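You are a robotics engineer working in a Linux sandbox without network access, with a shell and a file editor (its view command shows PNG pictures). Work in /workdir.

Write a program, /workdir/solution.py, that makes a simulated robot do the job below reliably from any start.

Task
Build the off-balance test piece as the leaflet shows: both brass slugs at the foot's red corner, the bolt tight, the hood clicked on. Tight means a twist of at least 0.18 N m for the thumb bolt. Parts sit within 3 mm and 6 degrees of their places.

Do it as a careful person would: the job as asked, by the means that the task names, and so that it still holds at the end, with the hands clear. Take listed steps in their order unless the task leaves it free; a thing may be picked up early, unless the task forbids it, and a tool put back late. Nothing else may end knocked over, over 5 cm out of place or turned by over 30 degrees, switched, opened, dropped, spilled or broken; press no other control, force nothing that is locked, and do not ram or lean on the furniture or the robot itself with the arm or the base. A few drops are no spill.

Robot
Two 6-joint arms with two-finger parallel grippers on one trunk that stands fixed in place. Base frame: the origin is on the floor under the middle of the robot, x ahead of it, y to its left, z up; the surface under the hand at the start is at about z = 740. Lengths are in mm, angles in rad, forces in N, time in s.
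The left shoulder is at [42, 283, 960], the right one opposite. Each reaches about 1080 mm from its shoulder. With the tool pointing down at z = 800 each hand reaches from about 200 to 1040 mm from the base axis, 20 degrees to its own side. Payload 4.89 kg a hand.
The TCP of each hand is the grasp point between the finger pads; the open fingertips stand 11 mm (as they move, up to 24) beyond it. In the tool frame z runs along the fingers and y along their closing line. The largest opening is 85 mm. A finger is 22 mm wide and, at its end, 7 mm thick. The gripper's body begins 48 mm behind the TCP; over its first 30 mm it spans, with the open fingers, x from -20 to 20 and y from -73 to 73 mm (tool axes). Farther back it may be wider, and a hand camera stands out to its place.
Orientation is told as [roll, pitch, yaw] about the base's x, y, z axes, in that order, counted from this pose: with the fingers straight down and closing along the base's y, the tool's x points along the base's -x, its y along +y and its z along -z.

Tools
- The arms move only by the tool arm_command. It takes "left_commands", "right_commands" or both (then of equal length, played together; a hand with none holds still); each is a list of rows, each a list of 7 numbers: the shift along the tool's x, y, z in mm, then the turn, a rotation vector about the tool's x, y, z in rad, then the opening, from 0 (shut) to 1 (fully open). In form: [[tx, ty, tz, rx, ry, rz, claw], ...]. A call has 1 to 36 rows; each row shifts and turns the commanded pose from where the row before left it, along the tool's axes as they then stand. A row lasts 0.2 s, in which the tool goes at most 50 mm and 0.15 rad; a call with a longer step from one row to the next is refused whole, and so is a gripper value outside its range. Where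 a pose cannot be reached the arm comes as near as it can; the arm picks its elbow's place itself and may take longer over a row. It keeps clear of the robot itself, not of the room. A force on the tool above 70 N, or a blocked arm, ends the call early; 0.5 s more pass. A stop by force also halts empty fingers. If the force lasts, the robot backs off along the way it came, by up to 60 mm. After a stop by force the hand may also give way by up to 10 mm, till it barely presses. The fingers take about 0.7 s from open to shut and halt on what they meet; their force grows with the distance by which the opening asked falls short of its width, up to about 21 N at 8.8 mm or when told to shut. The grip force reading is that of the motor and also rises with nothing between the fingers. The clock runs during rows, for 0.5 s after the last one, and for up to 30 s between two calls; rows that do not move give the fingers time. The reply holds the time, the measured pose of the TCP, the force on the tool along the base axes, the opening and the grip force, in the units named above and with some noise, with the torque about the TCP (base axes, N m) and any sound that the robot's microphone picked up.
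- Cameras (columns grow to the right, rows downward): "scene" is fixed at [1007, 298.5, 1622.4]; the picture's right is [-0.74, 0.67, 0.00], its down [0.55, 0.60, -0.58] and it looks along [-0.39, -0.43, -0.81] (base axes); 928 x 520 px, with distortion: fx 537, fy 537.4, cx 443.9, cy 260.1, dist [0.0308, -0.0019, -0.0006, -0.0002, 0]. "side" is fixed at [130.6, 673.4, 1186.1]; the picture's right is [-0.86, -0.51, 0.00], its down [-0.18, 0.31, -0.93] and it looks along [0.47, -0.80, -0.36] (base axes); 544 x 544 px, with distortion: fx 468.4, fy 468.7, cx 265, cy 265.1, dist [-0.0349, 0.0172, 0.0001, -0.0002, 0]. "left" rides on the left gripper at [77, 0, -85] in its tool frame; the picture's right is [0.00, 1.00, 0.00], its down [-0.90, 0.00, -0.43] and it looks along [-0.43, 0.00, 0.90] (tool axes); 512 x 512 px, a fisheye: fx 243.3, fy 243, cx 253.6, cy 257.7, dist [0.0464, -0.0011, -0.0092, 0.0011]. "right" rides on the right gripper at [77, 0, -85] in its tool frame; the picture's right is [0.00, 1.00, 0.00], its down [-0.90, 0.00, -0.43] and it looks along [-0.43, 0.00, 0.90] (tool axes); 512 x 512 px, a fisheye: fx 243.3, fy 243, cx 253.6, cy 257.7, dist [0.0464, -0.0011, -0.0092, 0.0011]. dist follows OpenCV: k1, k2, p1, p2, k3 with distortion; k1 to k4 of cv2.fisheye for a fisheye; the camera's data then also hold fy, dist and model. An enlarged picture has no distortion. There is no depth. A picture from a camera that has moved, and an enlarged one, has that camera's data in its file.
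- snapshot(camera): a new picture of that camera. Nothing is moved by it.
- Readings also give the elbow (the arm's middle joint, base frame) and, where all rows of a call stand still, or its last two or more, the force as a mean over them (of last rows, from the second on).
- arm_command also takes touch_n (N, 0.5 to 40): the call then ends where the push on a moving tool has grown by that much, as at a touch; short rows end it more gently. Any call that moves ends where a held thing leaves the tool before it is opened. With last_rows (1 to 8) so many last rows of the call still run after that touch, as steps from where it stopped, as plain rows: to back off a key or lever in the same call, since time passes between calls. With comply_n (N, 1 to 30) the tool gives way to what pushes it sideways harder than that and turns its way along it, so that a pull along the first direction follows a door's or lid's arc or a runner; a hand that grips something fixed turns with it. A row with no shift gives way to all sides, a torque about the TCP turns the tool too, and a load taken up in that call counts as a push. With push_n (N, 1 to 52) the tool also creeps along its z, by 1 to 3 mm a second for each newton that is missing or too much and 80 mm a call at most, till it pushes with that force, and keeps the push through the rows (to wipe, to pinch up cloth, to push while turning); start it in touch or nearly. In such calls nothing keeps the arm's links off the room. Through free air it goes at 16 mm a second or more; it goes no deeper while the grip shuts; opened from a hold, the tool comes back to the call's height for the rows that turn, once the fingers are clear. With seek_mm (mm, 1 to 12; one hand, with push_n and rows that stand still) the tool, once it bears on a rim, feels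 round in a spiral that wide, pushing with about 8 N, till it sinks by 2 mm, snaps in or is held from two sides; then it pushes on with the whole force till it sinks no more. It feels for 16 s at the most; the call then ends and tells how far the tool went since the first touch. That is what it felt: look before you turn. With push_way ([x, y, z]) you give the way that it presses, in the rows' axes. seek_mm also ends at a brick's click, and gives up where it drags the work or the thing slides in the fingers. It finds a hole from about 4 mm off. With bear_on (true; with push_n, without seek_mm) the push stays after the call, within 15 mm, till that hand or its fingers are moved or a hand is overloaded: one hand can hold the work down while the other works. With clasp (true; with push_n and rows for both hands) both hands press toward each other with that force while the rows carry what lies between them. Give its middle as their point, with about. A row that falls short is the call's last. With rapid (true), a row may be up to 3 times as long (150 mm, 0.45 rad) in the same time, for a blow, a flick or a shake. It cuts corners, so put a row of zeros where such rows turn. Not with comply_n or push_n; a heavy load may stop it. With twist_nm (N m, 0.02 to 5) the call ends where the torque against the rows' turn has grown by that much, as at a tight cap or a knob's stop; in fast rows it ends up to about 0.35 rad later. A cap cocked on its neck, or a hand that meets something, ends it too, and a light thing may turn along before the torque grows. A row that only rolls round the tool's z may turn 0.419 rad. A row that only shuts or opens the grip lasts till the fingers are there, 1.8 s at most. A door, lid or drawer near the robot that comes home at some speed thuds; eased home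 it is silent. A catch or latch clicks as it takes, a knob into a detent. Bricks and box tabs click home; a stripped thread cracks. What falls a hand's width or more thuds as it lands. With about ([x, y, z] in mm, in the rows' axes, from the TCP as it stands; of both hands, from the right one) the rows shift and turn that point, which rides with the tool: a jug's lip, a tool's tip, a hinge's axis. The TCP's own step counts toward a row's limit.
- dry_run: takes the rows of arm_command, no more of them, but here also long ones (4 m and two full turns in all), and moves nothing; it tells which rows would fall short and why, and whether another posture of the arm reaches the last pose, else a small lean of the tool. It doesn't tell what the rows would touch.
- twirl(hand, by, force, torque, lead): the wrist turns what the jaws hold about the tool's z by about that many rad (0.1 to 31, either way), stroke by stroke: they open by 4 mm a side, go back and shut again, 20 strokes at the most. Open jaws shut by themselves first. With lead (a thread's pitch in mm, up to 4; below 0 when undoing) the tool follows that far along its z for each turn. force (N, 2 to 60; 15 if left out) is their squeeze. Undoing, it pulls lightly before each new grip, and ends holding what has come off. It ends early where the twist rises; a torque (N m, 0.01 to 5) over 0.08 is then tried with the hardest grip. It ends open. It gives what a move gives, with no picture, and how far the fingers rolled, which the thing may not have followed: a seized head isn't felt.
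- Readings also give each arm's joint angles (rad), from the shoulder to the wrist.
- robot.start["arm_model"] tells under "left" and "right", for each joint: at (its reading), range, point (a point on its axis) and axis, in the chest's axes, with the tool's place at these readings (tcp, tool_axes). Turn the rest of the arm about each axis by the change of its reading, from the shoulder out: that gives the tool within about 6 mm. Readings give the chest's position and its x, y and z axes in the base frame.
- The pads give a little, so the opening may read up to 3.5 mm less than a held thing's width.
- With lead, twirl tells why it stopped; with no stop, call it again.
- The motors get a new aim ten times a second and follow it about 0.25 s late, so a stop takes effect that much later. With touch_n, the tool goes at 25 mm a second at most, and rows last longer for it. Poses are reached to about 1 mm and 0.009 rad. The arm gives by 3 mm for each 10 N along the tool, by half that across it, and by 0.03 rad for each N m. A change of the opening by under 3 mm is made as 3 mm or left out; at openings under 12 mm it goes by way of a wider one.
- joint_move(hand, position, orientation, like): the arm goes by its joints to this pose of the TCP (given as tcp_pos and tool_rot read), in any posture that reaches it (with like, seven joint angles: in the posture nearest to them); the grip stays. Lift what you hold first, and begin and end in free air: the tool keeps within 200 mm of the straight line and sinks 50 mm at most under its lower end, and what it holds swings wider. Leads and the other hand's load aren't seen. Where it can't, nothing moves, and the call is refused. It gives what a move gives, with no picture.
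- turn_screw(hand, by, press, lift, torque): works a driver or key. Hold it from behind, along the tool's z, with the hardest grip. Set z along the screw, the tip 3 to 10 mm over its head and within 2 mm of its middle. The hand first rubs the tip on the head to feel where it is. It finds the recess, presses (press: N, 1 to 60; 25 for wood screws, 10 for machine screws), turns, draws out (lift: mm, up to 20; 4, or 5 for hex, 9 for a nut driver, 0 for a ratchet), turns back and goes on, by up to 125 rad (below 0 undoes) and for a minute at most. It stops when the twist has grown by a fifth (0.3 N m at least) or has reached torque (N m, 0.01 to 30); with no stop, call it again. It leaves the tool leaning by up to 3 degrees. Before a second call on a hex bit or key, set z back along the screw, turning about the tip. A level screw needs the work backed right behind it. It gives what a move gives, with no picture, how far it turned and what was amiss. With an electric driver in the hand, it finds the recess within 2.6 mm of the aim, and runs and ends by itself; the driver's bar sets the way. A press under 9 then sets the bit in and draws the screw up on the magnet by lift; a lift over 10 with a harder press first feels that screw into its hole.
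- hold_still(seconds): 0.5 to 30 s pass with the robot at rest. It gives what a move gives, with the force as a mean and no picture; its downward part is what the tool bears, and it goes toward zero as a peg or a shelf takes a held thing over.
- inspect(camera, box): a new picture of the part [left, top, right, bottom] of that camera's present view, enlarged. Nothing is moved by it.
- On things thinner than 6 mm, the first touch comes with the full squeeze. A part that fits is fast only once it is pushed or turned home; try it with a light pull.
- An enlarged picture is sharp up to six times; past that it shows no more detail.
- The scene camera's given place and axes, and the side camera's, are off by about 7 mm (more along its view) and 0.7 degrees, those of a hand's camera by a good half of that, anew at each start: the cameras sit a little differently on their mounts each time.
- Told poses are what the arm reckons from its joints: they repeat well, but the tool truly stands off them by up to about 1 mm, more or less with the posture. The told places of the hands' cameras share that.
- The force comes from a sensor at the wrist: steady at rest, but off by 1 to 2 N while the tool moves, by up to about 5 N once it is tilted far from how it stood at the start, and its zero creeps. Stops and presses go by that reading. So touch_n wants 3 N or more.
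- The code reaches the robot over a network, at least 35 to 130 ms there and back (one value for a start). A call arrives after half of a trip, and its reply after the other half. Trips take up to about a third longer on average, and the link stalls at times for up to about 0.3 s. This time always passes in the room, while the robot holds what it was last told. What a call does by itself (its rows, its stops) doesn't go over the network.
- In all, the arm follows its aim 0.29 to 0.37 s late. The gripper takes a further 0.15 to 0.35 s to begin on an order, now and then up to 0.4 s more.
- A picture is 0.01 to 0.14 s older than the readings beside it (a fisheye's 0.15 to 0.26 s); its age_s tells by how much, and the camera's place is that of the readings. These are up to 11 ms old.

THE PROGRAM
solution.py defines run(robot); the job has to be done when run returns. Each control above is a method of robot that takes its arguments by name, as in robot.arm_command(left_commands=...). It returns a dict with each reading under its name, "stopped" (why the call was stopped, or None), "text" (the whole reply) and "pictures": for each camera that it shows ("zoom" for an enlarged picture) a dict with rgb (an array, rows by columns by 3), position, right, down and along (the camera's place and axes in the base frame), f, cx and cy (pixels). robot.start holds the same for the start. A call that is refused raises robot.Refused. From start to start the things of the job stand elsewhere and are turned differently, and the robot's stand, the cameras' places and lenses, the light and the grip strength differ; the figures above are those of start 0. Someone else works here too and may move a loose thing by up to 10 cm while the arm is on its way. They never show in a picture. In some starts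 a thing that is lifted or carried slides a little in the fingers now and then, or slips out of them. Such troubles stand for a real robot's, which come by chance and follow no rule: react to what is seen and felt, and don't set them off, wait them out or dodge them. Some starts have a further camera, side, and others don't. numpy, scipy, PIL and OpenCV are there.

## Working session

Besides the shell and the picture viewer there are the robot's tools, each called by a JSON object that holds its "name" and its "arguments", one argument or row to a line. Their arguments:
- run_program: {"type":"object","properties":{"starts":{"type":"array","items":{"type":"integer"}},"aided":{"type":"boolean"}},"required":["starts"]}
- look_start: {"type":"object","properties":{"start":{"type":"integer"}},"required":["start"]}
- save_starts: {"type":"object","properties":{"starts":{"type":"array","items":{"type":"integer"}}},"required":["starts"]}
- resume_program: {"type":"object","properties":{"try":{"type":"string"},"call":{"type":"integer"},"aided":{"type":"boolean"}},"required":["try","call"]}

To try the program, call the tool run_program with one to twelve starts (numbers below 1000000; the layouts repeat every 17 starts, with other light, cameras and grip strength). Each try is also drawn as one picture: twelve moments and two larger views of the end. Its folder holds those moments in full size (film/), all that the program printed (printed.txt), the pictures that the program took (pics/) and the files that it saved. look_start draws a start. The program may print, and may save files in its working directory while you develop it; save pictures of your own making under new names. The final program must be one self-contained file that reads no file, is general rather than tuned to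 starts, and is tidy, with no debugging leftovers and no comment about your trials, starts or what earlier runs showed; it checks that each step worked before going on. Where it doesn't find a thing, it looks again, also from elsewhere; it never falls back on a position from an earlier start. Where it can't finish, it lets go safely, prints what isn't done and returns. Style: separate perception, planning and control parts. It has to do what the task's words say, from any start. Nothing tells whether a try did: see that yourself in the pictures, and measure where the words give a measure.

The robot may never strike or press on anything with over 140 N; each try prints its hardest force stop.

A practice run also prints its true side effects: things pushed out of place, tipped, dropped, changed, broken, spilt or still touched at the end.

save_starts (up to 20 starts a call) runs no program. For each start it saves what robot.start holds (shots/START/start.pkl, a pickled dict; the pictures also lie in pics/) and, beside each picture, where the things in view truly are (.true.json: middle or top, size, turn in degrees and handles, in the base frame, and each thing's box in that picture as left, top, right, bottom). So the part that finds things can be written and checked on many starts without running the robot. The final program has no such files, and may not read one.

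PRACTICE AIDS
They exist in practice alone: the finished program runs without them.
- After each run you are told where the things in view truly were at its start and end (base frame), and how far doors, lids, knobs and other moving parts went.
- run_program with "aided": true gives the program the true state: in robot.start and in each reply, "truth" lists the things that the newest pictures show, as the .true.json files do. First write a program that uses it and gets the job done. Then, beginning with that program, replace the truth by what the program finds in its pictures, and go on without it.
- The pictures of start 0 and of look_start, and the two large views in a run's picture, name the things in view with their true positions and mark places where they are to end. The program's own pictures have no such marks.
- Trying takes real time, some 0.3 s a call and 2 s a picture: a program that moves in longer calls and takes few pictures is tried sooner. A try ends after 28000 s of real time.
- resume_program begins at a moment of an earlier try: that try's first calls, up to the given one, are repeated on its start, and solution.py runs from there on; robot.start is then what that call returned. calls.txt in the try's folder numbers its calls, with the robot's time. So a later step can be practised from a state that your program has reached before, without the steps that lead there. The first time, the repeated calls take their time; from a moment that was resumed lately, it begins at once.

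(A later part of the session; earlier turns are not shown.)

```bash
cd /workdir && cat src/00_head.py src/10_geometry.py src/20_models.py
```

```text
"""Builds the off-balance test piece.

Perception  fits edge models of the parts to the hand cameras' pictures and keeps a map of the bench.
Planning    chooses hand, grasp and path from that map, with a regrasp on the table where one is needed.
Control     moves the arms, feels the parts home and tightens the bolt.
The job     takes the leaflet's steps in their order and checks each one before the next.

Lengths are in mm and angles in rad. Poses are 4 x 4 matrices in the base frame.
"""
from contextlib import suppress
from dataclasses import dataclass, field
from functools import lru_cache

import cv2
import numpy as np
from numpy.linalg import inv, norm
from scipy.ndimage import maximum_filter1d
from scipy.spatial import ConvexHull
from scipy.spatial.transform import Rotation


# ======================================================================================================================
# Geometry
# ======================================================================================================================

DEG = np.pi / 180
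TABLE = 740.0


def pose(at=(0, 0, 0), turn=(0, 0, 0)):
    """A pose from a place and a rotation vector."""
    result = np.eye(4)
    result[:3, :3] = cv2.Rodrigues(np.array(turn, float))[0]
    result[:3, 3] = at
    return result


def shift(x=0.0, y=0.0, z=0.0):
    return pose((x, y, z))


def spin(angle):
    return pose(turn=(0, 0, angle))


def lean(angle):
    return pose(turn=(0, angle, 0))


def moved_to(frame, at):
    result = frame.copy()
    result[:3, 3] = at
    return result


def apply(frame, points):
    return np.asarray(points, float) @ frame[:3, :3].T + frame[:3, 3]


def turn_of(frame):
    return Rotation.from_matrix(frame[:3, :3]).as_rotvec()


def tilt_of(frame):
    """The angle between a pose's z and the upward direction."""
    return np.arccos(np.clip(frame[2, 2], -1, 1))


def wrap(angle):
    return (angle + np.pi) % (2 * np.pi) - np.pi


def circle(radius, count, start=0.0):
    angles = start + np.arange(count) * 2 * np.pi / count
    return radius * np.c_[np.cos(angles), np.sin(angles)]


def grid(*axes):
    return np.stack(np.meshgrid(*axes, indexing='ij'), -1).reshape(-1, len(axes))


@dataclass(eq=False)
class Solid:
    """A convex body, given by its corners and by its faces as rows of outward normal and offset."""
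    corners: np.ndarray
    faces: np.ndarray

    @classmethod
    def around(cls, corners):
        corners = np.array(corners, float)
        return cls(corners, np.unique(ConvexHull(corners).equations.round(6), axis=0))

    def placed(self, frame):
        return Solid(apply(frame, self.corners), self.faces @ inv(frame))

    def distance(self, points):
        """How far points lie outside; never more than they truly do."""
        return (points @ self.faces[:, :3].T + self.faces[:, 3]).max(-1)

    def hides(self, eye, points, rind=1.2):
        """Whether the sight lines from the eye to the points pass through more than the body's rind."""
        near = self.faces[:, :3] @ eye + self.faces[:, 3] + rind
        far = points @ self.faces[:, :3].T + self.faces[:, 3] + rind
        crossing = near / np.where(near == far, 1e-9, near - far)
        enter = np.where(near > 0, np.where(far < 0, crossing, 2), 0).max(1)
        leave = np.where((near <= 0) & (far > 0), crossing, 1).min(1)
        return enter < leave


def box(xs, ys, zs):
    return Solid.around(grid(xs, ys, zs))


def prism(sides, apothem, bottom, top):
    ring = circle(apothem / np.cos(np.pi / sides), sides)
    return Solid.around([(x, y, z) for x, y in ring for z in (bottom, top)])


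# ======================================================================================================================
# Models of the parts and of the hand
# ======================================================================================================================

SEEN, EDGE, GREY, PALE, WHITE, DARK, RED, ORANGE, WOOD, GOLD, YELLOW, GREEN, BLUE = (1 << bit for bit in range(13))
UP, DOWN = (0, 0, 1), (0, 0, -1)
FOOT_LEVEL = TABLE + 6
POCKETS = circle(15.3, 3)
RACK_HOLES = grid((-25, 25), (-50, 0, 50))
HOOD_MARKER = ('......', '......', '.####.', '..###.', '..#.#.', '......')


def line(start, end, normal_a, normal_b, pitch=3.5):
    """Edge samples as rows of point, tangent and the normals of the two faces that meet there."""
    start, run = np.array(start, float), np.subtract(end, start)
    count = max(1, round(norm(run) / pitch))
    return [np.r_[start + run * (k + 0.5) / count, run / norm(run), normal_a, normal_b] for k in range(count)]


def lathe(outline, hexagonal=False, at=(0, 0)):
    """The outer edges of an outline (radius, z), walked with the material on its left, swept round the z axis."""
    outline = np.array(outline, float)
    runs = np.diff(outline, axis=0)
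    normals = np.c_[runs[:, 1], -runs[:, 0]] / norm(runs, axis=1)[:, None]

    def around(radius, z, angle):
        return np.array([radius * np.cos(angle), radius * np.sin(angle), z])

    def corner(index, angle):
        return around(outline[index, 0] / np.cos(30 * DEG), outline[index, 1], angle)

    rows = []
    for i in range(1, len(outline) - 1):
        if normals[i - 1] @ runs[i] > 1e-6:
            continue
        for a in np.arange(0, 360, 60 if hexagonal else 360 / max(12, round(2.5 * outline[i, 0]))) * DEG:
            if hexagonal:
                faces = around(*normals[i - 1], a + 30 * DEG), around(*normals[i], a + 30 * DEG)
                rows += line(corner(i, a), corner(i, a + 60 * DEG), *faces)
            else:
                faces = around(*normals[i - 1], a), around(*normals[i], a)
                rows.append(np.r_[around(*outline[i], a) + (*at, 0), around(1, 0, a + 90 * DEG), *faces])
    for i in np.flatnonzero(runs[:, 1] > 2.5) if hexagonal else ():
        for a in np.arange(0, 360, 60) * DEG:
            rows += line(corner(i, a), corner(i + 1, a), around(1, 0, a - 30 * DEG), around(1, 0, a + 30 * DEG))
    return rows


def block(radius, bottom, top, chamfer=1.0):
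    """The outline of a block with chamfered rims."""
    side = [(radius, bottom + chamfer), (radius, top - chamfer)]
    if chamfer:
        side = [(radius - chamfer, bottom)] + side + [(radius - chamfer, top)]
    return [(0, bottom)] + side + [(0, top)]


def flanks(radius, bottom, top):
    """The two side lines of a cylinder that is seen from its x side."""
    return [row for y in (-radius, radius) for row in line((0, y, bottom), (0, y, top), (1, 0, 0), (1, 0, 0), 2)]


def holes(places, radius, z, face=1):
    """Countersunk holes in a face that looks up (1) or down (-1)."""
    outline = [(radius + 2, z), (radius + 1, z), (radius, z - face), (radius, z - 2 * face)]
    return [row for at in places for row in lathe(outline[::face], at=at)]


def drawn(corners, z):
    """A polygon that is seen from above."""
    ends = [(x, y, z) for x, y in corners]
    return [row for a, b in zip(ends, ends[1:] + ends[:1]) for row in line(a, b, UP, UP)]


def oblong(half_x, half_y, z):
    return drawn([(half_x, half_y), (-half_x, half_y), (-half_x, -half_y), (half_x, -half_y)], z)


def spots(places, z, colour, normal=UP):
    """Colour samples as rows of point, normal and the colours allowed there."""
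    return [(x, y, z, *normal, colour) for x, y in places]


def hex_spots(apothem, places, colour):
    """Colour samples on all six sides, at places (across, z) of each."""
    return [(apothem * c - across * s, apothem * s + across * c, z, c, s, 0, colour)
            for c, s in circle(1, 6, 30 * DEG) for across, z in places]


def round_spots(radius, heights, colour):
    return [(radius * np.cos(a), radius * np.sin(a), z, np.cos(a), np.sin(a), 0, colour)
            for a in (-0.6, 0, 0.6) for z in heights]


def end_spots(places, height, colour):
    return spots(places, height, colour) + spots(places, 0, colour, DOWN)


@dataclass(eq=False)
class Shape:
    """A kind of thing. Its frame has the origin in the middle of its underside and a corner along x."""
    name: str
    edges: np.ndarray
    skin: np.ndarray
    solids: list
    folds: int                  # how often it looks the same in one turn about z; 0 if it is round
    clue: tuple                 # (z, colour, mm): this colour shows within that distance of the axis at z
    marks: np.ndarray = ()      # colour samples that tell its ends and corners apart
    sockets: tuple = ()         # (x, y, z of the floor) of the holes that a slug can stand in
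    tilts: tuple = (0,)         # the tilts, in degrees, in which it usually rests
    odd_tilts: tuple = ()       # those in which it may rest after a fall
    holds: tuple = ()           # (z, width) of the places where the pads can take it, the best first
    reversible: bool = False
    count: int = 1

    def __post_init__(self):
        shuffle = np.random.default_rng(0).permutation
        self.edges, self.skin = shuffle(np.float32(self.edges)), shuffle(np.float32(self.skin))
        self.marks = np.float32(self.marks).reshape(-1, 7)
        self.corners = np.vstack([solid.corners for solid in self.solids])
        self.height = self.corners[:, 2].max()
        self.middle = np.array([0, 0, self.height / 2])
        self.flip = shift(z=self.height) @ lean(np.pi)
        self.size = norm(self.corners - self.middle, axis=1).max()


def slug(name, colour, end_colour, clue):
    return Shape(
        name, lathe(block(7, 0, 32)) + flanks(7, 1, 31),
        round_spots(7, (6, 13, 20, 27), colour) + end_spots(circle(3.5, 5), 32, end_colour),
        [prism(12, 7, 0, 32)], 0, (16, *clue), tilts=(0, 90), odd_tilts=(75, 55, 35), holds=[(23.5, 14)],
        reversible=True, count=2)


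def hex_part(name, apothem, height, held_at, edges, skin, folds, clue, **more):
    more.setdefault('solids', [prism(6, apothem, 0, height)])
    return Shape(name, edges, skin, folds=folds, clue=clue, odd_tilts=(180, 90, 15, 165),
                 holds=[(held_at, 2 * apothem)], **more)


RIM = np.vstack([circle(19, 3, 60 * DEG), circle(21, 6, 30 * DEG), circle(24, 3, 60 * DEG)])
BORE = [(0, 0)]

BRASS = slug('brass slug', GOLD, GOLD | YELLOW, (GOLD, 4))
ALUMINIUM = slug('aluminium slug', GREY | WOOD | DARK, GREY, (EDGE, 8))
PLASTIC = slug('green slug', GREEN, GREEN, (GREEN, 4))
FOOT = Shape(
    'foot',
    lathe([(28, 8)] + block(28, 0, 12, 0)[2:], True) + lathe([(25.1, 12)] + block(25.1, 0, 32)[3:], True)
    + holes(POCKETS, 7.3, 32) + holes(BORE, 3.35, 32),
    spots(RIM, 32, DARK) + hex_spots(25.1, [(0, 22)], DARK),
    [prism(6, 28, 0, 12), prism(6, 25.1, 12, 32)], 1, (32, DARK, 3),
    marks=spots([(25, 0)], 32, RED) + [(28, y, z, 0.866, y / 3.4, 0, RED) for y in (-1.7, 1.7) for z in (18, 26)],
    sockets=[(x, y, 14) for x, y in POCKETS])
CARRIER = hex_part(
    'carrier', 25.1, 36.6, 20,
    lathe(block(25.1, 0, 36.6), True) + holes(POCKETS, 7.3, 36.6) + holes(BORE, 3.35, 36.6)
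    + holes(POCKETS, 7.3, 0, -1) + holes(BORE, 3.35, 0, -1),
    end_spots(RIM, 36.6, BLUE) + hex_spots(25.1, grid((-10, 10), (9, 27)), BLUE), 3, (18, BLUE, 8),
    marks=hex_spots(25.1, grid((-3.5, 3.5), (21.5,)), PALE) + hex_spots(25.1, grid((-4, 4), (15,)), BLUE),
    sockets=[(x, y, 18.6) for x, y in POCKETS])
KEEPER = hex_part(
    'keeper', 25.1, 18.75, 9,
    lathe(block(25.1, 0, 18.75), True) + holes(POCKETS, 4, 18.75) + holes(BORE, 3.35, 18.75)
    + holes(POCKETS, 7.3, 0, -1) + holes(BORE, 3.35, 0, -1),
    end_spots(RIM, 18.75, WHITE) + hex_spots(25.1, [(0, 9)], PALE), 3, (9, WHITE, 12))
SLEEVE = hex_part(
    'sleeve', 28, 82.6, 62,
    lathe([(25.4, 1), (25.4, 0)] + block(28, 0, 82.6, 0.6)[1:-1] + [(25.4, 82.6), (25.4, 81.6)], True),
    end_spots(circle(26.6, 6, 30 * DEG), 82.6, YELLOW) + hex_spots(28, grid((-8, 8), (15, 41, 68)), YELLOW),
    6, (41, YELLOW, 28), reversible=True)
END_PLATE = hex_part(
    'end plate', 28, 20.8, 11.5,
    lathe(block(25.1, 0, 20.8)[:3] + block(28, 6.2, 14.2, 0)[:-1] + block(25.1, 0, 20.8)[3:], True)
    + holes(BORE, 3.35, 20.8) + holes(BORE, 3.35, 0, -1) + lathe([(12, 20.8), (11, 20.8), (10, 20.8)]),
    end_spots(RIM, 20.8, DARK) + hex_spots(28, [(0, 10)], DARK), 6, (10, DARK, 14),
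    marks=spots(circle(8, 6), 20.8, GOLD | YELLOW) + spots(circle(8, 6), 0, DARK, DOWN),
    solids=[prism(6, 25.1, 0, 20.8), prism(6, 28, 6.2, 14.2)])
HOOD = hex_part(
    'hood', 28, 27, 13.5,
    lathe([(25.4, 1), (25.4, 0), (28, 0)] + block(28, 0, 27)[3:], True) + oblong(13.3, 13.3, 27),
    spots(circle(23, 12), 27, WHITE) + spots(circle(10, 4), 0, PALE, DOWN) + hex_spots(28, [(0, 13)], PALE),
    1, (13, WHITE, 14),
    marks=[(4.43 * (column - 2.5), 4.43 * (2.5 - row), 27, *UP, PALE if HOOD_MARKER[row][column] == '#' else DARK)
           for row in range(1, 5) for column in range(1, 5)])
BOLT = Shape(
    'bolt',
    lathe([(0, 0), (3, 0), (3, 1)]) + flanks(3, 1, 83) + lathe(block(7, 83, 88, 0)[:3]) + flanks(7, 83, 88)
    + lathe(block(13, 88, 98, 0)) + flanks(13, 88, 98),
    round_spots(13, (91, 95), ORANGE) + spots(circle(7, 6), 98, ORANGE),
    [prism(8, 3, 0, 83), prism(12, 7, 83, 88), prism(16, 13, 88, 98)], 0, (93, ORANGE, 3),
    tilts=(83.5,), odd_tilts=(0, 180, 70, 55, 98, 112), holds=[(92.5, 26), (55, 6), (30, 6)])
NEST = Shape(
    'nest', oblong(57.25, 47.5, 6) + lathe([(40, 6)] + block(40, 0, 14, 0)[2:]),
    spots(grid((-48, 48), (-20, 20)), 6, GREY), [box((-57.3, 57.3), (-47.5, 47.5), (0, 6)), prism(16, 40, 6, 14)],
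    2, (38, DARK, 3))
RACK = Shape(
    'rack', oblong(45, 75, 12) + [row for at in RACK_HOLES for row in lathe([(9, 12), (7.8, 12), (7, 12)], at=at)],
    spots(grid((-40, -10, 10, 40), (-68, -25, 25, 68)), 12, WOOD), [box((-45, 45), (-75, 75), (0, 12))],
    2, (12, WOOD, 3), sockets=[(x, y, 5) for x, y in RACK_HOLES])
STAND = Shape(
    'bolt stand', oblong(18, 32, 4) + lathe([(11, 4)] + block(11, 0, 45)[3:]) + holes(BORE, 3.4, 45),
    spots(circle(7.5, 6), 45, GREY), [box((-18, 18), (-32, 32), (0, 4)), prism(12, 11, 4, 45)], 2, (45, DARK, 3),
    marks=spots(BORE, 45, DARK))

FIXTURES = (NEST, RACK, STAND)
PARTS = (SLEEVE, CARRIER, HOOD, KEEPER, END_PLATE, BOLT, BRASS, PLASTIC, ALUMINIUM)

POINTING_DOWN = lean(np.pi)
FULLY_OPEN = 85.0
CAMERA = shift(77, 0, -85) @ lean(-25.63 * DEG) @ spin(90 * DEG)


def finger_length(opening):
    """How far the fingertips stand beyond the TCP."""
    return np.interp(opening, (0, 14, 26, 50, 56, 70, 85), (23.6, 24.2, 23.8, 20.9, 19.6, 16, 10.5))


@lru_cache(maxsize=None)
def finger_boxes(opening):
    """Extents (x, y, z) of the pads, fingers and knuckles, in the tool's frame."""
    tip, inner = finger_length(opening), opening / 2
    one = [((-11, 11), (inner, inner + 8), (tip - 18, tip)),
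           ((-11, 11), (inner, inner + 15), (tip - 42, tip - 18)),
           ((-20, 20), (inner + 2, inner + 32), (-48, tip - 42))]
    return one + [(xs, (-outer, -inner), zs) for xs, (inner, outer), zs in one]


def finger_solids(opening):
    return [box(*extents) for extents in finger_boxes(round(opening))]



@lru_cache(maxsize=None)
def hand_points(opening):
    """Points that fill the fingers, the gripper's body, the camera and the wrist, in the tool's frame."""
    body = [((-20, 20), (-73, 73), (-78, -48)), ((40, 110), (-30, 30), (-135, -72))]
    filled = [grid(*[np.linspace(low, high, 2 + int((high - low) / (4 if zs[1] > 8 else 12))) for low, high in (xs, ys, zs)])
              for xs, ys, zs in finger_boxes(opening) + body]
    return np.float32(np.vstack(filled + [[(x, y, z) for x, y in circle(45, 18) for z in range(-80, -240, -16)]]))
```

```bash
cd /workdir && sed -n 1,300p src/30_perception.py
```

```text
# ======================================================================================================================
# Perception
# ======================================================================================================================

RESTING = (20, 20, 0.05, 0.001, 0.001, 0.3)     # how far a fit may go along and about the axes of its frame
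UNSURE = (10, 10, 5, 0.2, 0.2, 0.3)
CLOSE = (1.5, 1, 0.6, 0.4, 0.25, 0.25)          # how far from a good guess edges are looked for, round by round


@dataclass
class Mount:
    """What a hand's readings have to be corrected by: the camera's seat, and the arm's offset over the table."""
    seat: np.ndarray = field(default_factory=pose)
    offset: np.ndarray = field(default_factory=lambda: np.zeros(3))


def colour_map(image, scale):
    """The colours that each pixel may count as, judged against the table round it. The scale is in pixels per mm."""
    small = cv2.resize(image, (64, 64), interpolation=cv2.INTER_AREA)
    dullness = np.ptp(small, axis=2) / (small.max(2) + 1)
    plain = (dullness <= max(0.25, np.percentile(dullness, 20))) & (small.mean(2) > 0.5 * np.percentile(small.mean(2), 70))
    grey = np.median(small[plain] if plain.any() else small.reshape(-1, 3), axis=0) + 1
    light = np.uint8(np.where(plain, 100 * (small / grey).mean(2), 100).clip(40, 250))
    light = cv2.medianBlur(np.pad(light, 32, 'reflect'), min(63, int(9 * scale) * 2 + 1))[32:-32, 32:-32]
    hue, tint, value = cv2.split(cv2.cvtColor(image / grey, cv2.COLOR_RGB2HSV))
    value = value / cv2.resize(np.float32(light) / 100, value.shape[::-1])

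    def hued(low, high, least):
        return ((hue - low) % 360 < high - low) & (tint > least) & (tint * value > 0.08)

    tests = {SEEN: True, GREY: (tint < 0.22) & (value > 0.5), PALE: (tint < 0.4) & (value > 0.62),
             WHITE: (tint < 0.3) & (value > 1.1), DARK: (value < 0.68) & (tint * value < 0.14),
             RED: hued(-15, 11, 0.35), ORANGE: hued(9, 27, 0.55), WOOD: hued(22, 46, 0.2) & (tint < 0.6),
             GOLD: hued(28, 52, 0.55), YELLOW: hued(46, 66, np.where(value > 1.7, 0.15, 0.45)),
             GREEN: hued(90, 165, 0.2), BLUE: hued(195, 240, 0.3)}
    return sum(colour * passed for colour, passed in tests.items()).astype(np.uint16)


def edge_map(image, scale):
    """Near each crisp edge, a vector of length up to 1 with twice the angle of the edge's normal."""
    shrink = min(1.0, 1.4 / scale)
    small = cv2.GaussianBlur(cv2.resize(image, None, fx=shrink, fy=shrink, interpolation=cv2.INTER_AREA), (0, 0), 0.7)
    dx, dy = (cv2.Sobel(small, -1, *order, scale=1 / 8) for order in ((1, 0), (0, 1)))
    xx, yy, xy = (dx * dx).mean(2), (dy * dy).mean(2), (dx * dy).mean(2)
    steep, angle = np.sqrt(xx + yy), np.arctan2(2 * xy, xx - yy)
    rows, columns = np.float32(np.indices(steep.shape))

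    def beside(step):
        return [cv2.remap(steep, columns + k * np.cos(angle / 2), rows + k * np.sin(angle / 2), cv2.INTER_LINEAR)
                for k in (-step, step)]

    crisp = np.maximum(steep - np.mean(beside(2.5), axis=0), 0) ** 2 * (steep >= np.max(beside(1), axis=0))
    strength = crisp / (crisp + 1.2)
    vectors = cv2.GaussianBlur(np.dstack([np.cos(angle), np.sin(angle)]) * strength[..., None], (0, 0), 1.2) * 3.2
    return cv2.split(cv2.resize(vectors / np.maximum(norm(vectors, axis=2, keepdims=True), 1), image.shape[1::-1]))


class View:
    """An enlarged picture of a hand's camera. Its subject is about `depth` away."""

    def __init__(self, picture, mount, opening, depth):
        axes = np.array([picture['right'], picture['down'], picture['along']]).T
        self.told = pose(picture['position'], Rotation.from_matrix(axes).as_rotvec())
        self.mount, self.focal = mount, float(picture['f'])
        self.centre = np.float32([picture['cx'], picture['cy']])
        self.fingers = [solid.placed(self.told @ inv(CAMERA)) for solid in finger_solids(opening)]
        image, self.scale = np.float32(picture['rgb']), self.focal / depth
        self.sharp, self.soft = (cv2.GaussianBlur(image, (0, 0), blur) for blur in (0.9, max(0.9, 0.4 * self.scale)))
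        self.slopes = edge_map(image, self.scale)
        self.colours = colour_map(cv2.GaussianBlur(image, (0, 0), 0.5 * self.scale), self.scale)
        self.colours[np.hypot(*self.slopes) > 0.6] |= EDGE
        self.colours[[0, -1]] = self.colours[:, [0, -1]] = 0
        self.mask_fingers()

    def mask_fingers(self):
        self.colours[self.outline([solid.placed(shift(*self.mount.offset)) for solid in self.fingers], 3)] = 0

    @property
    def frame(self):
        return shift(*self.mount.offset) @ self.told @ self.mount.seat

    @property
    def eye(self):
        return self.frame[:3, 3]

    def project(self, points):
        """The columns and rows at which points are seen."""
        into = inv(self.frame)
        x, y, z = np.float32(into[:3, :3] @ points.T + into[:3, 3:])
        return self.focal * np.array([x, y]) / np.maximum(z, 1) + self.centre[:, None]

    def pixel(self, columns, rows):
        """Flat indices of the nearest pixels; what is out of the picture falls on its border, which is not SEEN."""
        height, width = self.colours.shape
        return (np.clip(rows + 0.5, 0, height - 1).astype(np.int32) * width
                + np.clip(columns + 0.5, 0, width - 1).astype(np.int32))

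    def shows(self, points):
        return self.colours.take(self.pixel(*self.project(points))) > 0

    def outline(self, solids, margin):
        """The pixels that solids cover, with a margin."""
        mask = np.zeros(self.colours.shape, np.uint8)
        for solid in solids:
            cv2.fillConvexPoly(mask, cv2.convexHull(np.int32(self.project(solid.corners).T.clip(-9000, 9000).copy())), 1)
        return cv2.dilate(mask, np.ones((2 * margin + 1,) * 2)) > 0

    def bare_table(self):
        """The pixels of the largest stretch of plain grey."""
        edges = cv2.dilate(self.colours & EDGE, np.ones((3, 3)))
        _, labels, stats, _ = cv2.connectedComponentsWithStats(np.uint8((self.colours & GREY > 0) & (edges == 0)), None, 4)
        return labels == 1 + stats[1:, cv2.CC_STAT_AREA].argmax() if len(stats) > 1 else labels > 0

    def in_camera(self, shape, poses):
        """Poses in the camera's frame, round shapes spun with their x to the eye, and the eye in their frames."""
        local = np.float32(inv(self.frame) @ poses)
        eyes = -np.einsum('nji,nj->ni', local[:, :3, :3], local[:, :3, 3])
        if shape.folds == 0:
            off_axis = np.hypot(eyes[:, :1], eyes[:, 1:2]) + 1e-6
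            cos, sin = (eyes[:, :2] / off_axis).T[..., None]
            x, y = local[:, :, 0], local[:, :, 1]
            local[:, :, 0], local[:, :, 1] = cos * x + sin * y, cos * y - sin * x
            eyes[:, :1], eyes[:, 1] = off_axis, 0
        return local, eyes

    def unhidden(self, shape, local, points, others):
        """Which points of a shape, posed in the camera's frame, are hidden neither by it nor by others."""
        placed = self.frame @ local
        points, eye = apply(placed, points), self.eye
        solids = [solid.placed(placed) for solid in shape.solids] + self.fingers + list(others)
        return ~np.any([solid.hides(eye, points) for solid in solids], axis=0)

    def rate(self, shape, poses, samples=None, others=None):
        """For each pose: how well its edges, skin and marks agree with the picture, and the weight of each verdict."""
        local, eyes = self.in_camera(shape, poses)
        axes = np.ascontiguousarray(local[:, :3].transpose(1, 2, 0))

        def look_up(rows, normals, least):
            x, y, z = rows[:, :3] @ axes[:, :3] + axes[:, 3:]
            z = np.maximum(z, 1)
            x, y = x / z, y / z
            index = self.pixel(self.focal * x + self.centre[0], self.focal * y + self.centre[1])
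            colours = self.colours.take(index)
            front = np.any([n @ eyes.T - (n * rows[:, :3]).sum(1)[:, None] > least * z for n in normals], axis=0)
            shown = front & (colours > 0)
            if others is not None:
                shown &= self.unhidden(shape, local[0], rows[:, :3], others)[:, None]
            return x, y, index, colours, front, shown

        edges = shape.edges[:samples]
        x, y, index, _, front, shown = look_up(edges, (edges[:, 6:9], edges[:, 9:]), 0.0)
        tx, ty, tz = edges[:, 3:6] @ axes[:, :3]
        tx, ty = tx - x * tz, ty - y * tz
        length = np.sqrt(tx * tx + ty * ty) + 1e-6
        along = ((ty * ty - tx * tx) * self.slopes[0].take(index) - 2 * tx * ty * self.slopes[1].take(index)) / length
        verdicts = [((along * shown).sum(0), (length * shown).sum(0), (length * front).sum(0))]
        for rows in (shape.skin[:samples and samples // 2], shape.marks[:samples and 0]):
            *_, colours, front, shown = look_up(rows, (rows[:, 3:6],), 0.25)
            verdicts.append((((colours & np.uint16(rows[:, 6:]) > 0) & shown).sum(0), shown.sum(0), front.sum(0)))
        hits, shown, front = np.float32(verdicts).transpose(1, 0, 2)
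        return hits / (shown + 1e-6), (shown / (front + 1e-6)) ** 2

    def visible_edges(self, shape, placed, others):
        """Points and tangents of the edges that the camera sees, in its frame."""
        (local,), (eye,) = self.in_camera(shape, placed[None])
        edges = shape.edges
        sight = eye - edges[:, :3]
        front = np.maximum((edges[:, 6:9] * sight).sum(1), (edges[:, 9:] * sight).sum(1)) > 0.02 * norm(eye)
        edges = edges[front & self.unhidden(shape, local, edges[:, :3], others)]
        return apply(local, edges[:, :3]), edges[:, 3:6] @ local[:3, :3].T

    def match(self, shape, placed, others, reach):
        """Visible edge points in the camera's frame, the image normals there, how many pixels along these the nearest
        clear edges lie (within about `reach` mm), and the width of that search in pixels."""
        points, tangents = self.visible_edges(shape, placed, others)
        flat = points[:, :2] / points[:, 2:]
        pixels, runs = self.focal * flat + self.centre, tangents[:, :2] - flat * tangents[:, 2:]
        keep = (norm(runs, axis=1) > 0.25) & (pixels > 4).all(1) & (pixels < np.array(self.colours.shape[::-1]) - 5).all(1)
        if keep.sum() < 8:
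            return None
        points, pixels, runs = points[keep], pixels[keep], runs[keep] / norm(runs[keep], axis=1)[:, None]
        normals = np.c_[-runs[:, 1], runs[:, 0]]
        scale = self.focal / np.median(points[:, 2])
        window = max(1.2, reach * scale)
        image, step = (self.soft, max(0.5, scale / 4)) if reach > 1 else (self.sharp, 0.5)
        offsets = step * np.arange(-int(2 * window / step) - 3, int(2 * window / step) + 4)
        across = pixels[:, None] + offsets[:, None] * normals[:, None]
        profiles = np.mean([cv2.remap(image, np.float32(across + k * scale * runs[:, None]), None, cv2.INTER_LINEAR,
                                      borderMode=cv2.BORDER_REPLICATE) for k in (-0.4, -0.2, 0, 0.2, 0.4)], axis=0)
        steep = norm(profiles[:, 2:] - profiles[:, :-2], axis=2)
        before, here, after = steep[:, :-2], steep[:, 1:-1], steep[:, 2:]
        appeal = np.sqrt(here) * np.exp(-0.5 * (offsets[2:-2] / window) ** 2)
        appeal[(here <= before) | (here < after) | (here < 1.5)] = 0
        found = np.flatnonzero(appeal.max(1) > 0)
        peak = appeal[found].argmax(1)
        before, here, after = before[found, peak], here[found, peak], after[found, peak]
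        misses = offsets[2:-2][peak] + 0.5 * step * (before - after) / (before - 2 * here + after)
        return points[found], normals[found], misses, window

    def leverage(self, points, normals, frame):
        """How far points (in the camera's frame) move along image normals as they shift and turn in a frame."""
        pull = np.c_[normals, -(normals * points[:, :2]).sum(1) / points[:, 2]] * self.focal / points[:, 2:]
        into = inv(frame) @ self.frame
        pull = pull @ into[:3, :3].T
        return np.c_[pull, np.cross(apply(into, points), pull)]


def rate(shape, poses, views, samples=None, others=None):
    """How well each pose agrees with all the pictures that show it: 0 to 1 for its edges, its skin and its marks."""
    sums, weights = np.zeros((2, 3, len(poses)))
    middles = poses[:, :3, :3] @ shape.middle + poses[:, :3, 3]
    for view in views:
        shown = np.flatnonzero(view.shows(middles))
        for start in range(0, len(shown), 1500):
            some = shown[start:start + 1500]
            verdicts, trust = view.rate(shape, poses[some], samples, others)
            sums[:, some] += verdicts * trust
            weights[:, some] += trust
    return (sums + [[0], [0.025], [0.05]]) / (weights + [[0.05 * min(len(views), 6)], [0.05], [0.05]])


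def score(shape, poses, views, samples=None, others=None):
    edges, skin, marks = rate(shape, poses, views, samples, others)
    return edges * skin * (0.5 + 0.5 * marks)


def close_score(shape, placed, views, others):
    """The score for pictures from close by, where edges tell much and the hand's shadow spoils the colours."""
    edges, skin, marks = rate(shape, placed[None], views, others=others)[:, 0]
    return edges * min(1.0, 2.5 * skin) * (0.5 + 0.5 * marks)


def solve(rows, misses, windows, gone, leeway):
    """A robust least-squares step, held back by the leeway of each unknown, of which `gone` is already used."""
    stiffness = np.diag(1 / np.square(leeway))
    step = np.zeros(len(leeway))
    for _ in range(4):
        weights = 1 / (1 + (2.5 * (misses - rows @ step) / windows) ** 2) / (3 + windows) ** 2
        weighted = rows.T * weights
        step = np.linalg.solve(weighted @ rows + stiffness, weighted @ misses - stiffness @ gone)
    return step


def fit(shape, guess, views, others=(), leeway=RESTING, frame=None, reaches=(2.5, 1.5, 1, 0.6, 0.4, 0.25)):
    """The pose near a guess whose edges lie best on those in the pictures."""
    frame = pose(apply(guess, shape.middle)) if frame is None else frame
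    views = [view for view in views if view.shows(apply(guess, shape.corners)).any()]
    placed, gone = guess, np.zeros(6)
    for reach in reaches:
        rows = [np.zeros((0, 8))]
        for view in views:
            if found := view.match(shape, placed, others, reach):
                points, normals, misses, window = found
                rows.append(np.c_[view.leverage(points, normals, frame), misses, np.full(len(misses), window)])
        rows = np.vstack(rows)
        step = solve(rows[:, :6], rows[:, 6], rows[:, 7], gone, leeway)
        placed, gone = frame @ pose(step[:3], step[3:]) @ inv(frame) @ placed, gone + step
    return placed


class Relief:
    """Heights on a grid over the bench."""
    CORNER, CELL, SHAPE = np.array([100.0, -900.0]), 2.0, (600, 900)

    def __init__(self, heights=TABLE):
        self.heights = np.zeros(self.SHAPE, np.float32) + np.float32(heights)

    @classmethod
    def places(cls, mask):
        return np.argwhere(mask) * cls.CELL + cls.CORNER

    def add(self, things, with_sockets=False):
        for thing in things:
            for solid in thing.solids:
                cover = cv2.fillConvexPoly(np.zeros(self.SHAPE, np.uint8), cv2.convexHull(self.cells(solid.corners)), 1)
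                np.maximum(self.heights, solid.corners[:, 2].max(), out=self.heights, where=cover > 0)
            for socket in thing.shape.sockets if with_sockets else ():
                floor = apply(thing.pose, socket)
                cv2.circle(self.heights, self.cells(floor).tolist(), 5, floor[2], -1)
        return self

    def cells(self, points):
        """(column, row) of the cells under points."""
        return np.int32(((points[..., 1::-1] - self.CORNER[::-1]) / self.CELL).round().clip(0, np.array(self.SHAPE[::-1]) - 1))

    def under(self, points):
        cells = self.cells(points)
        return self.heights[cells[..., 1], cells[..., 0]]

    def grown(self, margin):
        rounds = 1 + int(margin / 16)
        disc = cv2.getStructuringElement(cv2.MORPH_ELLIPSE, (2 * round(margin / self.CELL / rounds) + 1,) * 2)
        return Relief(cv2.dilate(self.heights, disc, iterations=rounds))

    def settle(self, shape, turn, places):
        """Poses of a shape, turned as given, that rests on this relief with its clue over each of the places."""
        offset = turn[:3, 2] * shape.clue[0]
        corners = apply(turn, shape.corners) - (*offset[:2], 0)
        corners = corners[corners[:, 2] < corners[:, 2].min() + (12 if turn[2, 2] ** 2 < 0.999 else 1)]
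```

```bash
cd /workdir && sed -n 301,600p src/30_perception.py
```

```text
        poses = np.tile(turn, (len(places), 1, 1))
        poses[:, :2, 3] = places - offset[:2]
        poses[:, 2, 3] = (self.under(places[:, None] + 0.9 * corners[:, :2]) - corners[:, 2]).max(1)
        return poses


def patch(middle, radius, pitch=2.0):
    offsets = grid(*[np.arange(-(radius // pitch), radius // pitch + 1) * pitch] * 2)
    return offsets[norm(offsets, axis=1) <= radius] + middle[:2]


def attitudes(shape, tilt):
    """The ways that a shape with this tilt can be turned, close enough together for the edge map."""
    level, lying = tilt in (0, 180), tilt == 90
    arm = norm(apply(lean(tilt * DEG), shape.corners - (0, 0, shape.clue[0]))[:, :2], axis=1).max()
    if level:
        span = 0 if shape.folds == 0 else 180 if shape.folds == 2 else 60
    else:
        span = 180 if lying and shape.reversible else 360
    headings = np.linspace(0, span * DEG, max(1, round(span * DEG * arm / 4)), endpoint=False)
    spins = (0,) if level or shape.folds == 0 else (30,) if lying else (0, 30)
    return [spin(heading) @ lean(tilt * DEG) @ spin(angle * DEG) for heading in headings for angle in spins]


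def clued(shape, points, views):
    """Which points have the shape's telltale colour close by, in most of the pictures that show them."""
    _, colour, within = shape.clue
    votes = np.zeros(len(points))
    for view in views:
        verdicts = np.where(cv2.distanceTransform(np.uint8(view.colours & colour == 0), cv2.DIST_L2, 3)
                            <= within * view.scale, 1.1, -1.0) * (view.colours > 0)
        votes += verdicts.take(view.pixel(*view.project(points)))
    return votes > 0


def best_of(shape, poses, views, count, apart=8):
    """The few poses, some way apart, that agree best with the pictures."""
    for samples, keep in ((28, 3000), (110, 300)):
        poses = poses[np.argsort(-score(shape, poses, views, samples))[:keep]]
    best = []
    while len(poses) and len(best) < count:
        best.append(poses[0])
        poses = poses[norm((poses - poses[0])[:, :3] @ np.r_[shape.middle, 1], axis=1) > apart]
    return best


def refine(shape, guess, views, others):
    """A guess fitted to the pictures, with its corners and ends told apart, and its score.

    It keeps its height and tilt, unless several pictures show that it leans on something."""
    def judge(placed):
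        return score(shape, placed[None], views, others=others)[0]

    placed = fit(shape, guess, views, others)
    if shape.folds in (1, 3, 6):
        ends = [placed] + [placed @ shape.flip] * (180 in shape.odd_tilts and not shape.reversible)
        turned = max((end @ spin(k * 60 * DEG) for end in ends for k in range(6 // shape.folds)), key=judge)
        placed = fit(shape, turned, views, others)
    found = [(judge(placed), placed)]
    if len(views) > 1:
        leaning = fit(shape, placed, views, others, UNSURE)
        rise = (apply(leaning, shape.corners) - apply(placed, shape.corners))[:, 2]
        if rise.max() > 2.5 and apply(leaning, shape.corners)[:, 2].min() > TABLE - 2:
            found.append((judge(leaning) - 0.05, leaning))
    return max(found, key=lambda item: item[0])


def search(shape, views, places, tilts, floor, others=(), count=1):
    """The likeliest poses of a shape that rests on the floor over some of the places, as (score, pose), best first."""
    found = []
    for tilt in tilts:
        turns = attitudes(shape, tilt)
        height = turns[0][2, 2] * shape.clue[0] - apply(turns[0], shape.corners)[:, 2].min()
        likely = places[clued(shape, np.c_[places, floor.under(places) + height], views)]
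        if len(likely):
            poses = np.concatenate([floor.settle(shape, turn, likely) for turn in turns])
            found += [refine(shape, guess, views, others) for guess in best_of(shape, poses, views, count)]
    return sorted(found, key=lambda item: -item[0])


def spot_foot(view, places):
    """The score and the pose of the foot in its nest over one of the places, going by a single picture."""
    places = places[view.shows(np.c_[places, np.full(len(places), FOOT_LEVEL + FOOT.height)])]
    return (search(FOOT, [view], places, (0,), Relief(FOOT_LEVEL), count=2) + [(0.0, None)])[0]


def sightings_of(foot, views):
    """The views that show the foot near a pose, each with the pose that it seems to have there."""
    sightings = []
    for view in views:
        if view.shows(apply(foot, FOOT.corners)).all():
            rating, seeming = spot_foot(view, patch(foot[:3, 3], 26, 1.5))
            if rating > 0.35:
                turns = [seeming @ spin(k * 60 * DEG) for k in range(6)]
                sightings.append((view, max(turns, key=lambda turned: turned[:3, 0] @ foot[:3, 0])))
    return sightings


def calibrate(foot, sightings):
    """Corrects the hands' mounts so that all sightings show the foot in one place, and returns that pose."""
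    mounts = list({id(view.mount): view.mount for view, _ in sightings}.values())
    targets = [view.project(apply(seeming, FOOT.corners)) for view, seeming in sightings]
    leeway = np.r_[30, 30, 0.01, 1e-4, 1e-4, 0.3, np.tile([4, 4, 7, 0.012, 0.012, 0.012, 0.7, 0.7, 1.5], len(mounts))]
    gone = np.zeros(len(leeway))
    for reach in (None, None, None, 1.0, 0.6, 0.4, 0.25, 0.25):
        frame, rows = pose(foot[:3, 3]), []
        for (view, _), target in zip(sightings, targets):
            if reach:
                found = view.match(FOOT, foot, (), reach)
            else:
                corners = apply(foot, FOOT.corners)
                found = (np.tile(apply(inv(view.frame), corners), (2, 1)), np.repeat(np.eye(2), len(corners), axis=0),
                         (target - view.project(corners)).ravel(), 6 * view.scale + 20 * (not gone.any()))
            if found:
                points, normals, misses, window = found
                row, first = np.zeros((len(misses), len(leeway))), 6 + 9 * [id(m) for m in mounts].index(id(view.mount))
                row[:, :6] = view.leverage(points, normals, frame)
                row[:, first:first + 6] = -view.leverage(points, normals, view.frame)
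                row[:, first + 6:first + 9] = -row[:, :3]
                rows.append(np.c_[row, misses, np.full(len(misses), window)])
        rows = np.vstack(rows)
        step = solve(rows[:, :-2], rows[:, -2], rows[:, -1], gone, leeway)
        foot, gone = frame @ pose(step[:3], step[3:6]) @ inv(frame) @ foot, gone + step
        for mount, change in zip(mounts, step[6:].reshape(-1, 9)):
            mount.seat, mount.offset = mount.seat @ pose(change[:3], change[3:6]), mount.offset + change[6:]
    return foot


def measure_grasp(shape, tool, grasp, view):
    """The pose of a held part. It may have slid along the pads or turned about their closing line."""
    frame = tool @ shift(z=finger_length(grasp.width) - 6)
    guess = tool @ inv(grasp.tool)
    slides = grid(np.arange(-8, 8.1), np.arange(-8, 20.1), np.arange(-24, 24.1, 2) * DEG)
    changes = np.tile(np.eye(4), (len(slides), 1, 1))
    changes[:, [0, 2], 3] = slides[:, :2]
    changes[:, :3, :3] = Rotation.from_rotvec(slides[:, 2:] * (0, 1, 0)).as_matrix()
    poses = frame @ changes @ inv(frame) @ guess
    edges = np.concatenate([view.rate(shape, some, 150)[0][0] for some in np.array_split(poses, 8)])
    likeliest = poses[np.argmax(edges - 0.06 * abs(slides / (2, 10, 0.05)).sum(1) ** 0.5)]
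    return fit(shape, likeliest, [view], (), (0.8, 0.3, 1.5, 0.01, 0.03, 0.01), frame, CLOSE)


def widened(mask, margin):
    """A mask over the bench's grid, grown by a margin, or shrunk by a negative one."""
    if margin < 0:
        return ~widened(~mask, -margin)
    return cv2.distanceTransform(np.uint8(~mask), cv2.DIST_L2, 5) * Relief.CELL <= margin


@dataclass(eq=False)
class Thing:
    shape: Shape
    pose: np.ndarray
    loose: bool = True

    @property
    def solids(self):
        return [solid.placed(self.pose) for solid in self.shape.solids]

    @property
    def middle(self):
        return apply(self.pose, self.shape.middle)

    def overlaps(self, other):
        points = apply(self.pose, 0.6 * (np.vstack([self.shape.corners, self.shape.middle]) - self.shape.middle)
                       + self.shape.middle)
        return any(solid.distance(points).min() < -2 for solid in other.solids)


class Bench:
    """What stands where: the known things, the bare table, and clutter, which is whatever else hides the table."""
    CONVINCING = 0.24

    def __init__(self):
        self.things, self.disproved = [], []
        self.bare = np.zeros(Relief.SHAPE, bool)
        self.clutter = Relief()

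    def loose(self, shape):
        return [thing for thing in self.things if thing.loose and thing.shape is shape]

    def solids(self, without=None):
        return [solid for thing in self.things if thing is not without for solid in thing.solids]

    def floor(self):
        """What a loose thing can rest on."""
        return Relief().add([thing for thing in self.things if not thing.loose], with_sockets=True)

    def skyline(self, without=None):
        return Relief(self.clutter.heights).add([thing for thing in self.things if thing is not without])

    def ceiling(self, without=None):
        """What the hands travel over. It allows for loose things that have been moved since they were seen."""
        loose = Relief().add(thing for thing in self.things if thing.loose and thing is not without)
        return Relief(np.maximum(self.skyline(without).grown(24).heights, loose.grown(100).heights) + 18)

    def missing(self, shape):
        return shape.count - sum(thing.shape is shape for thing in self.things)

    def disprove(self, thing):
        self.things.remove(thing)
        self.disproved.append(thing)

    def map_table(self, views):
        points = np.c_[Relief.places(np.ones(Relief.SHAPE)), np.full(self.bare.size, TABLE)]
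        bare, hidden = np.zeros((2, self.bare.size), bool)
        for view in views:
            index = view.pixel(*view.project(points))
            bare |= view.bare_table().take(index)
            hidden |= view.colours.take(index) > 0
        self.bare = bare.reshape(Relief.SHAPE) | self.bare & ~hidden.reshape(Relief.SHAPE)

    def table_top(self):
        """The bare table together with the gaps that things on it leave."""
        return widened(widened(self.bare, 85), -97)

    def map_clutter(self):
        """Takes clutter to rise steeply from its rim, as the leaflet does, and to go on behind the table."""
        area = np.zeros(Relief.SHAPE, np.uint8)
        cv2.fillConvexPoly(area, cv2.convexHull(cv2.findNonZero(np.uint8(self.bare))), 1)
        area = widened(np.maximum.accumulate(area, axis=0) > 0, -20)
        known = widened(Relief().add(self.things).heights > TABLE, 10)
        rest = area & ~known & ~widened(self.bare, 2)
        rest = widened(widened(rest, -11), 13)
        behind = np.minimum.accumulate(rest[::-1], axis=0)[::-1].cumsum(axis=0)
        inward = np.maximum(cv2.distanceTransform(np.uint8(rest), cv2.DIST_L2, 5), behind) * Relief.CELL
        self.clutter = Relief(TABLE + rest * np.minimum(20 + 2.2 * inward, 280))

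    def add_missing(self, shape, views, area, tilts):
        missing = self.missing(shape)
        if missing <= 0:
            return
        places = Relief.places(area & (Relief().add(thing for thing in self.things if thing.loose).heights == TABLE))
        if shape.size > 60:
            places = places[(places % 4 == 0).all(1)]
        found = []
        for rating, placed in search(shape, views, places, tilts, self.floor(), self.solids(), missing + 4):
            thing = Thing(shape, placed, loose=shape in PARTS)
            doubts = sum(old.shape is shape and norm(old.middle - thing.middle) < 8 for old in self.disproved)
            found.append((rating - 0.12 * doubts, thing))
        for rating, thing in sorted(found, key=lambda item: -item[0]):
            rivals = [other for other in self.things if other.loose or not other.shape.sockets or shape.folds]
            if missing and rating > self.CONVINCING and not any(thing.overlaps(other) for other in rivals):
                self.things.append(thing)
                missing -= 1

    def take_stock(self, views, fallen=()):
        """Checks the loose things that the pictures show, and looks for those that are missing."""
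        self.map_table(views)
        for thing in [thing for thing in self.things if thing.loose]:
            showing = [view for view in views if view.shows(thing.middle[None])[0]]
            if showing:
                rating, thing.pose = refine(thing.shape, thing.pose, showing, self.solids(thing))
                if rating < self.CONVINCING:
                    self.things.remove(thing)
        area = self.table_top()
        for shape in (RACK, STAND):
            self.add_missing(shape, views, area, shape.tilts)
        for shape in PARTS:
            self.add_missing(shape, views, area, shape.tilts + shape.odd_tilts * (shape in fallen))
        self.map_clutter()
```

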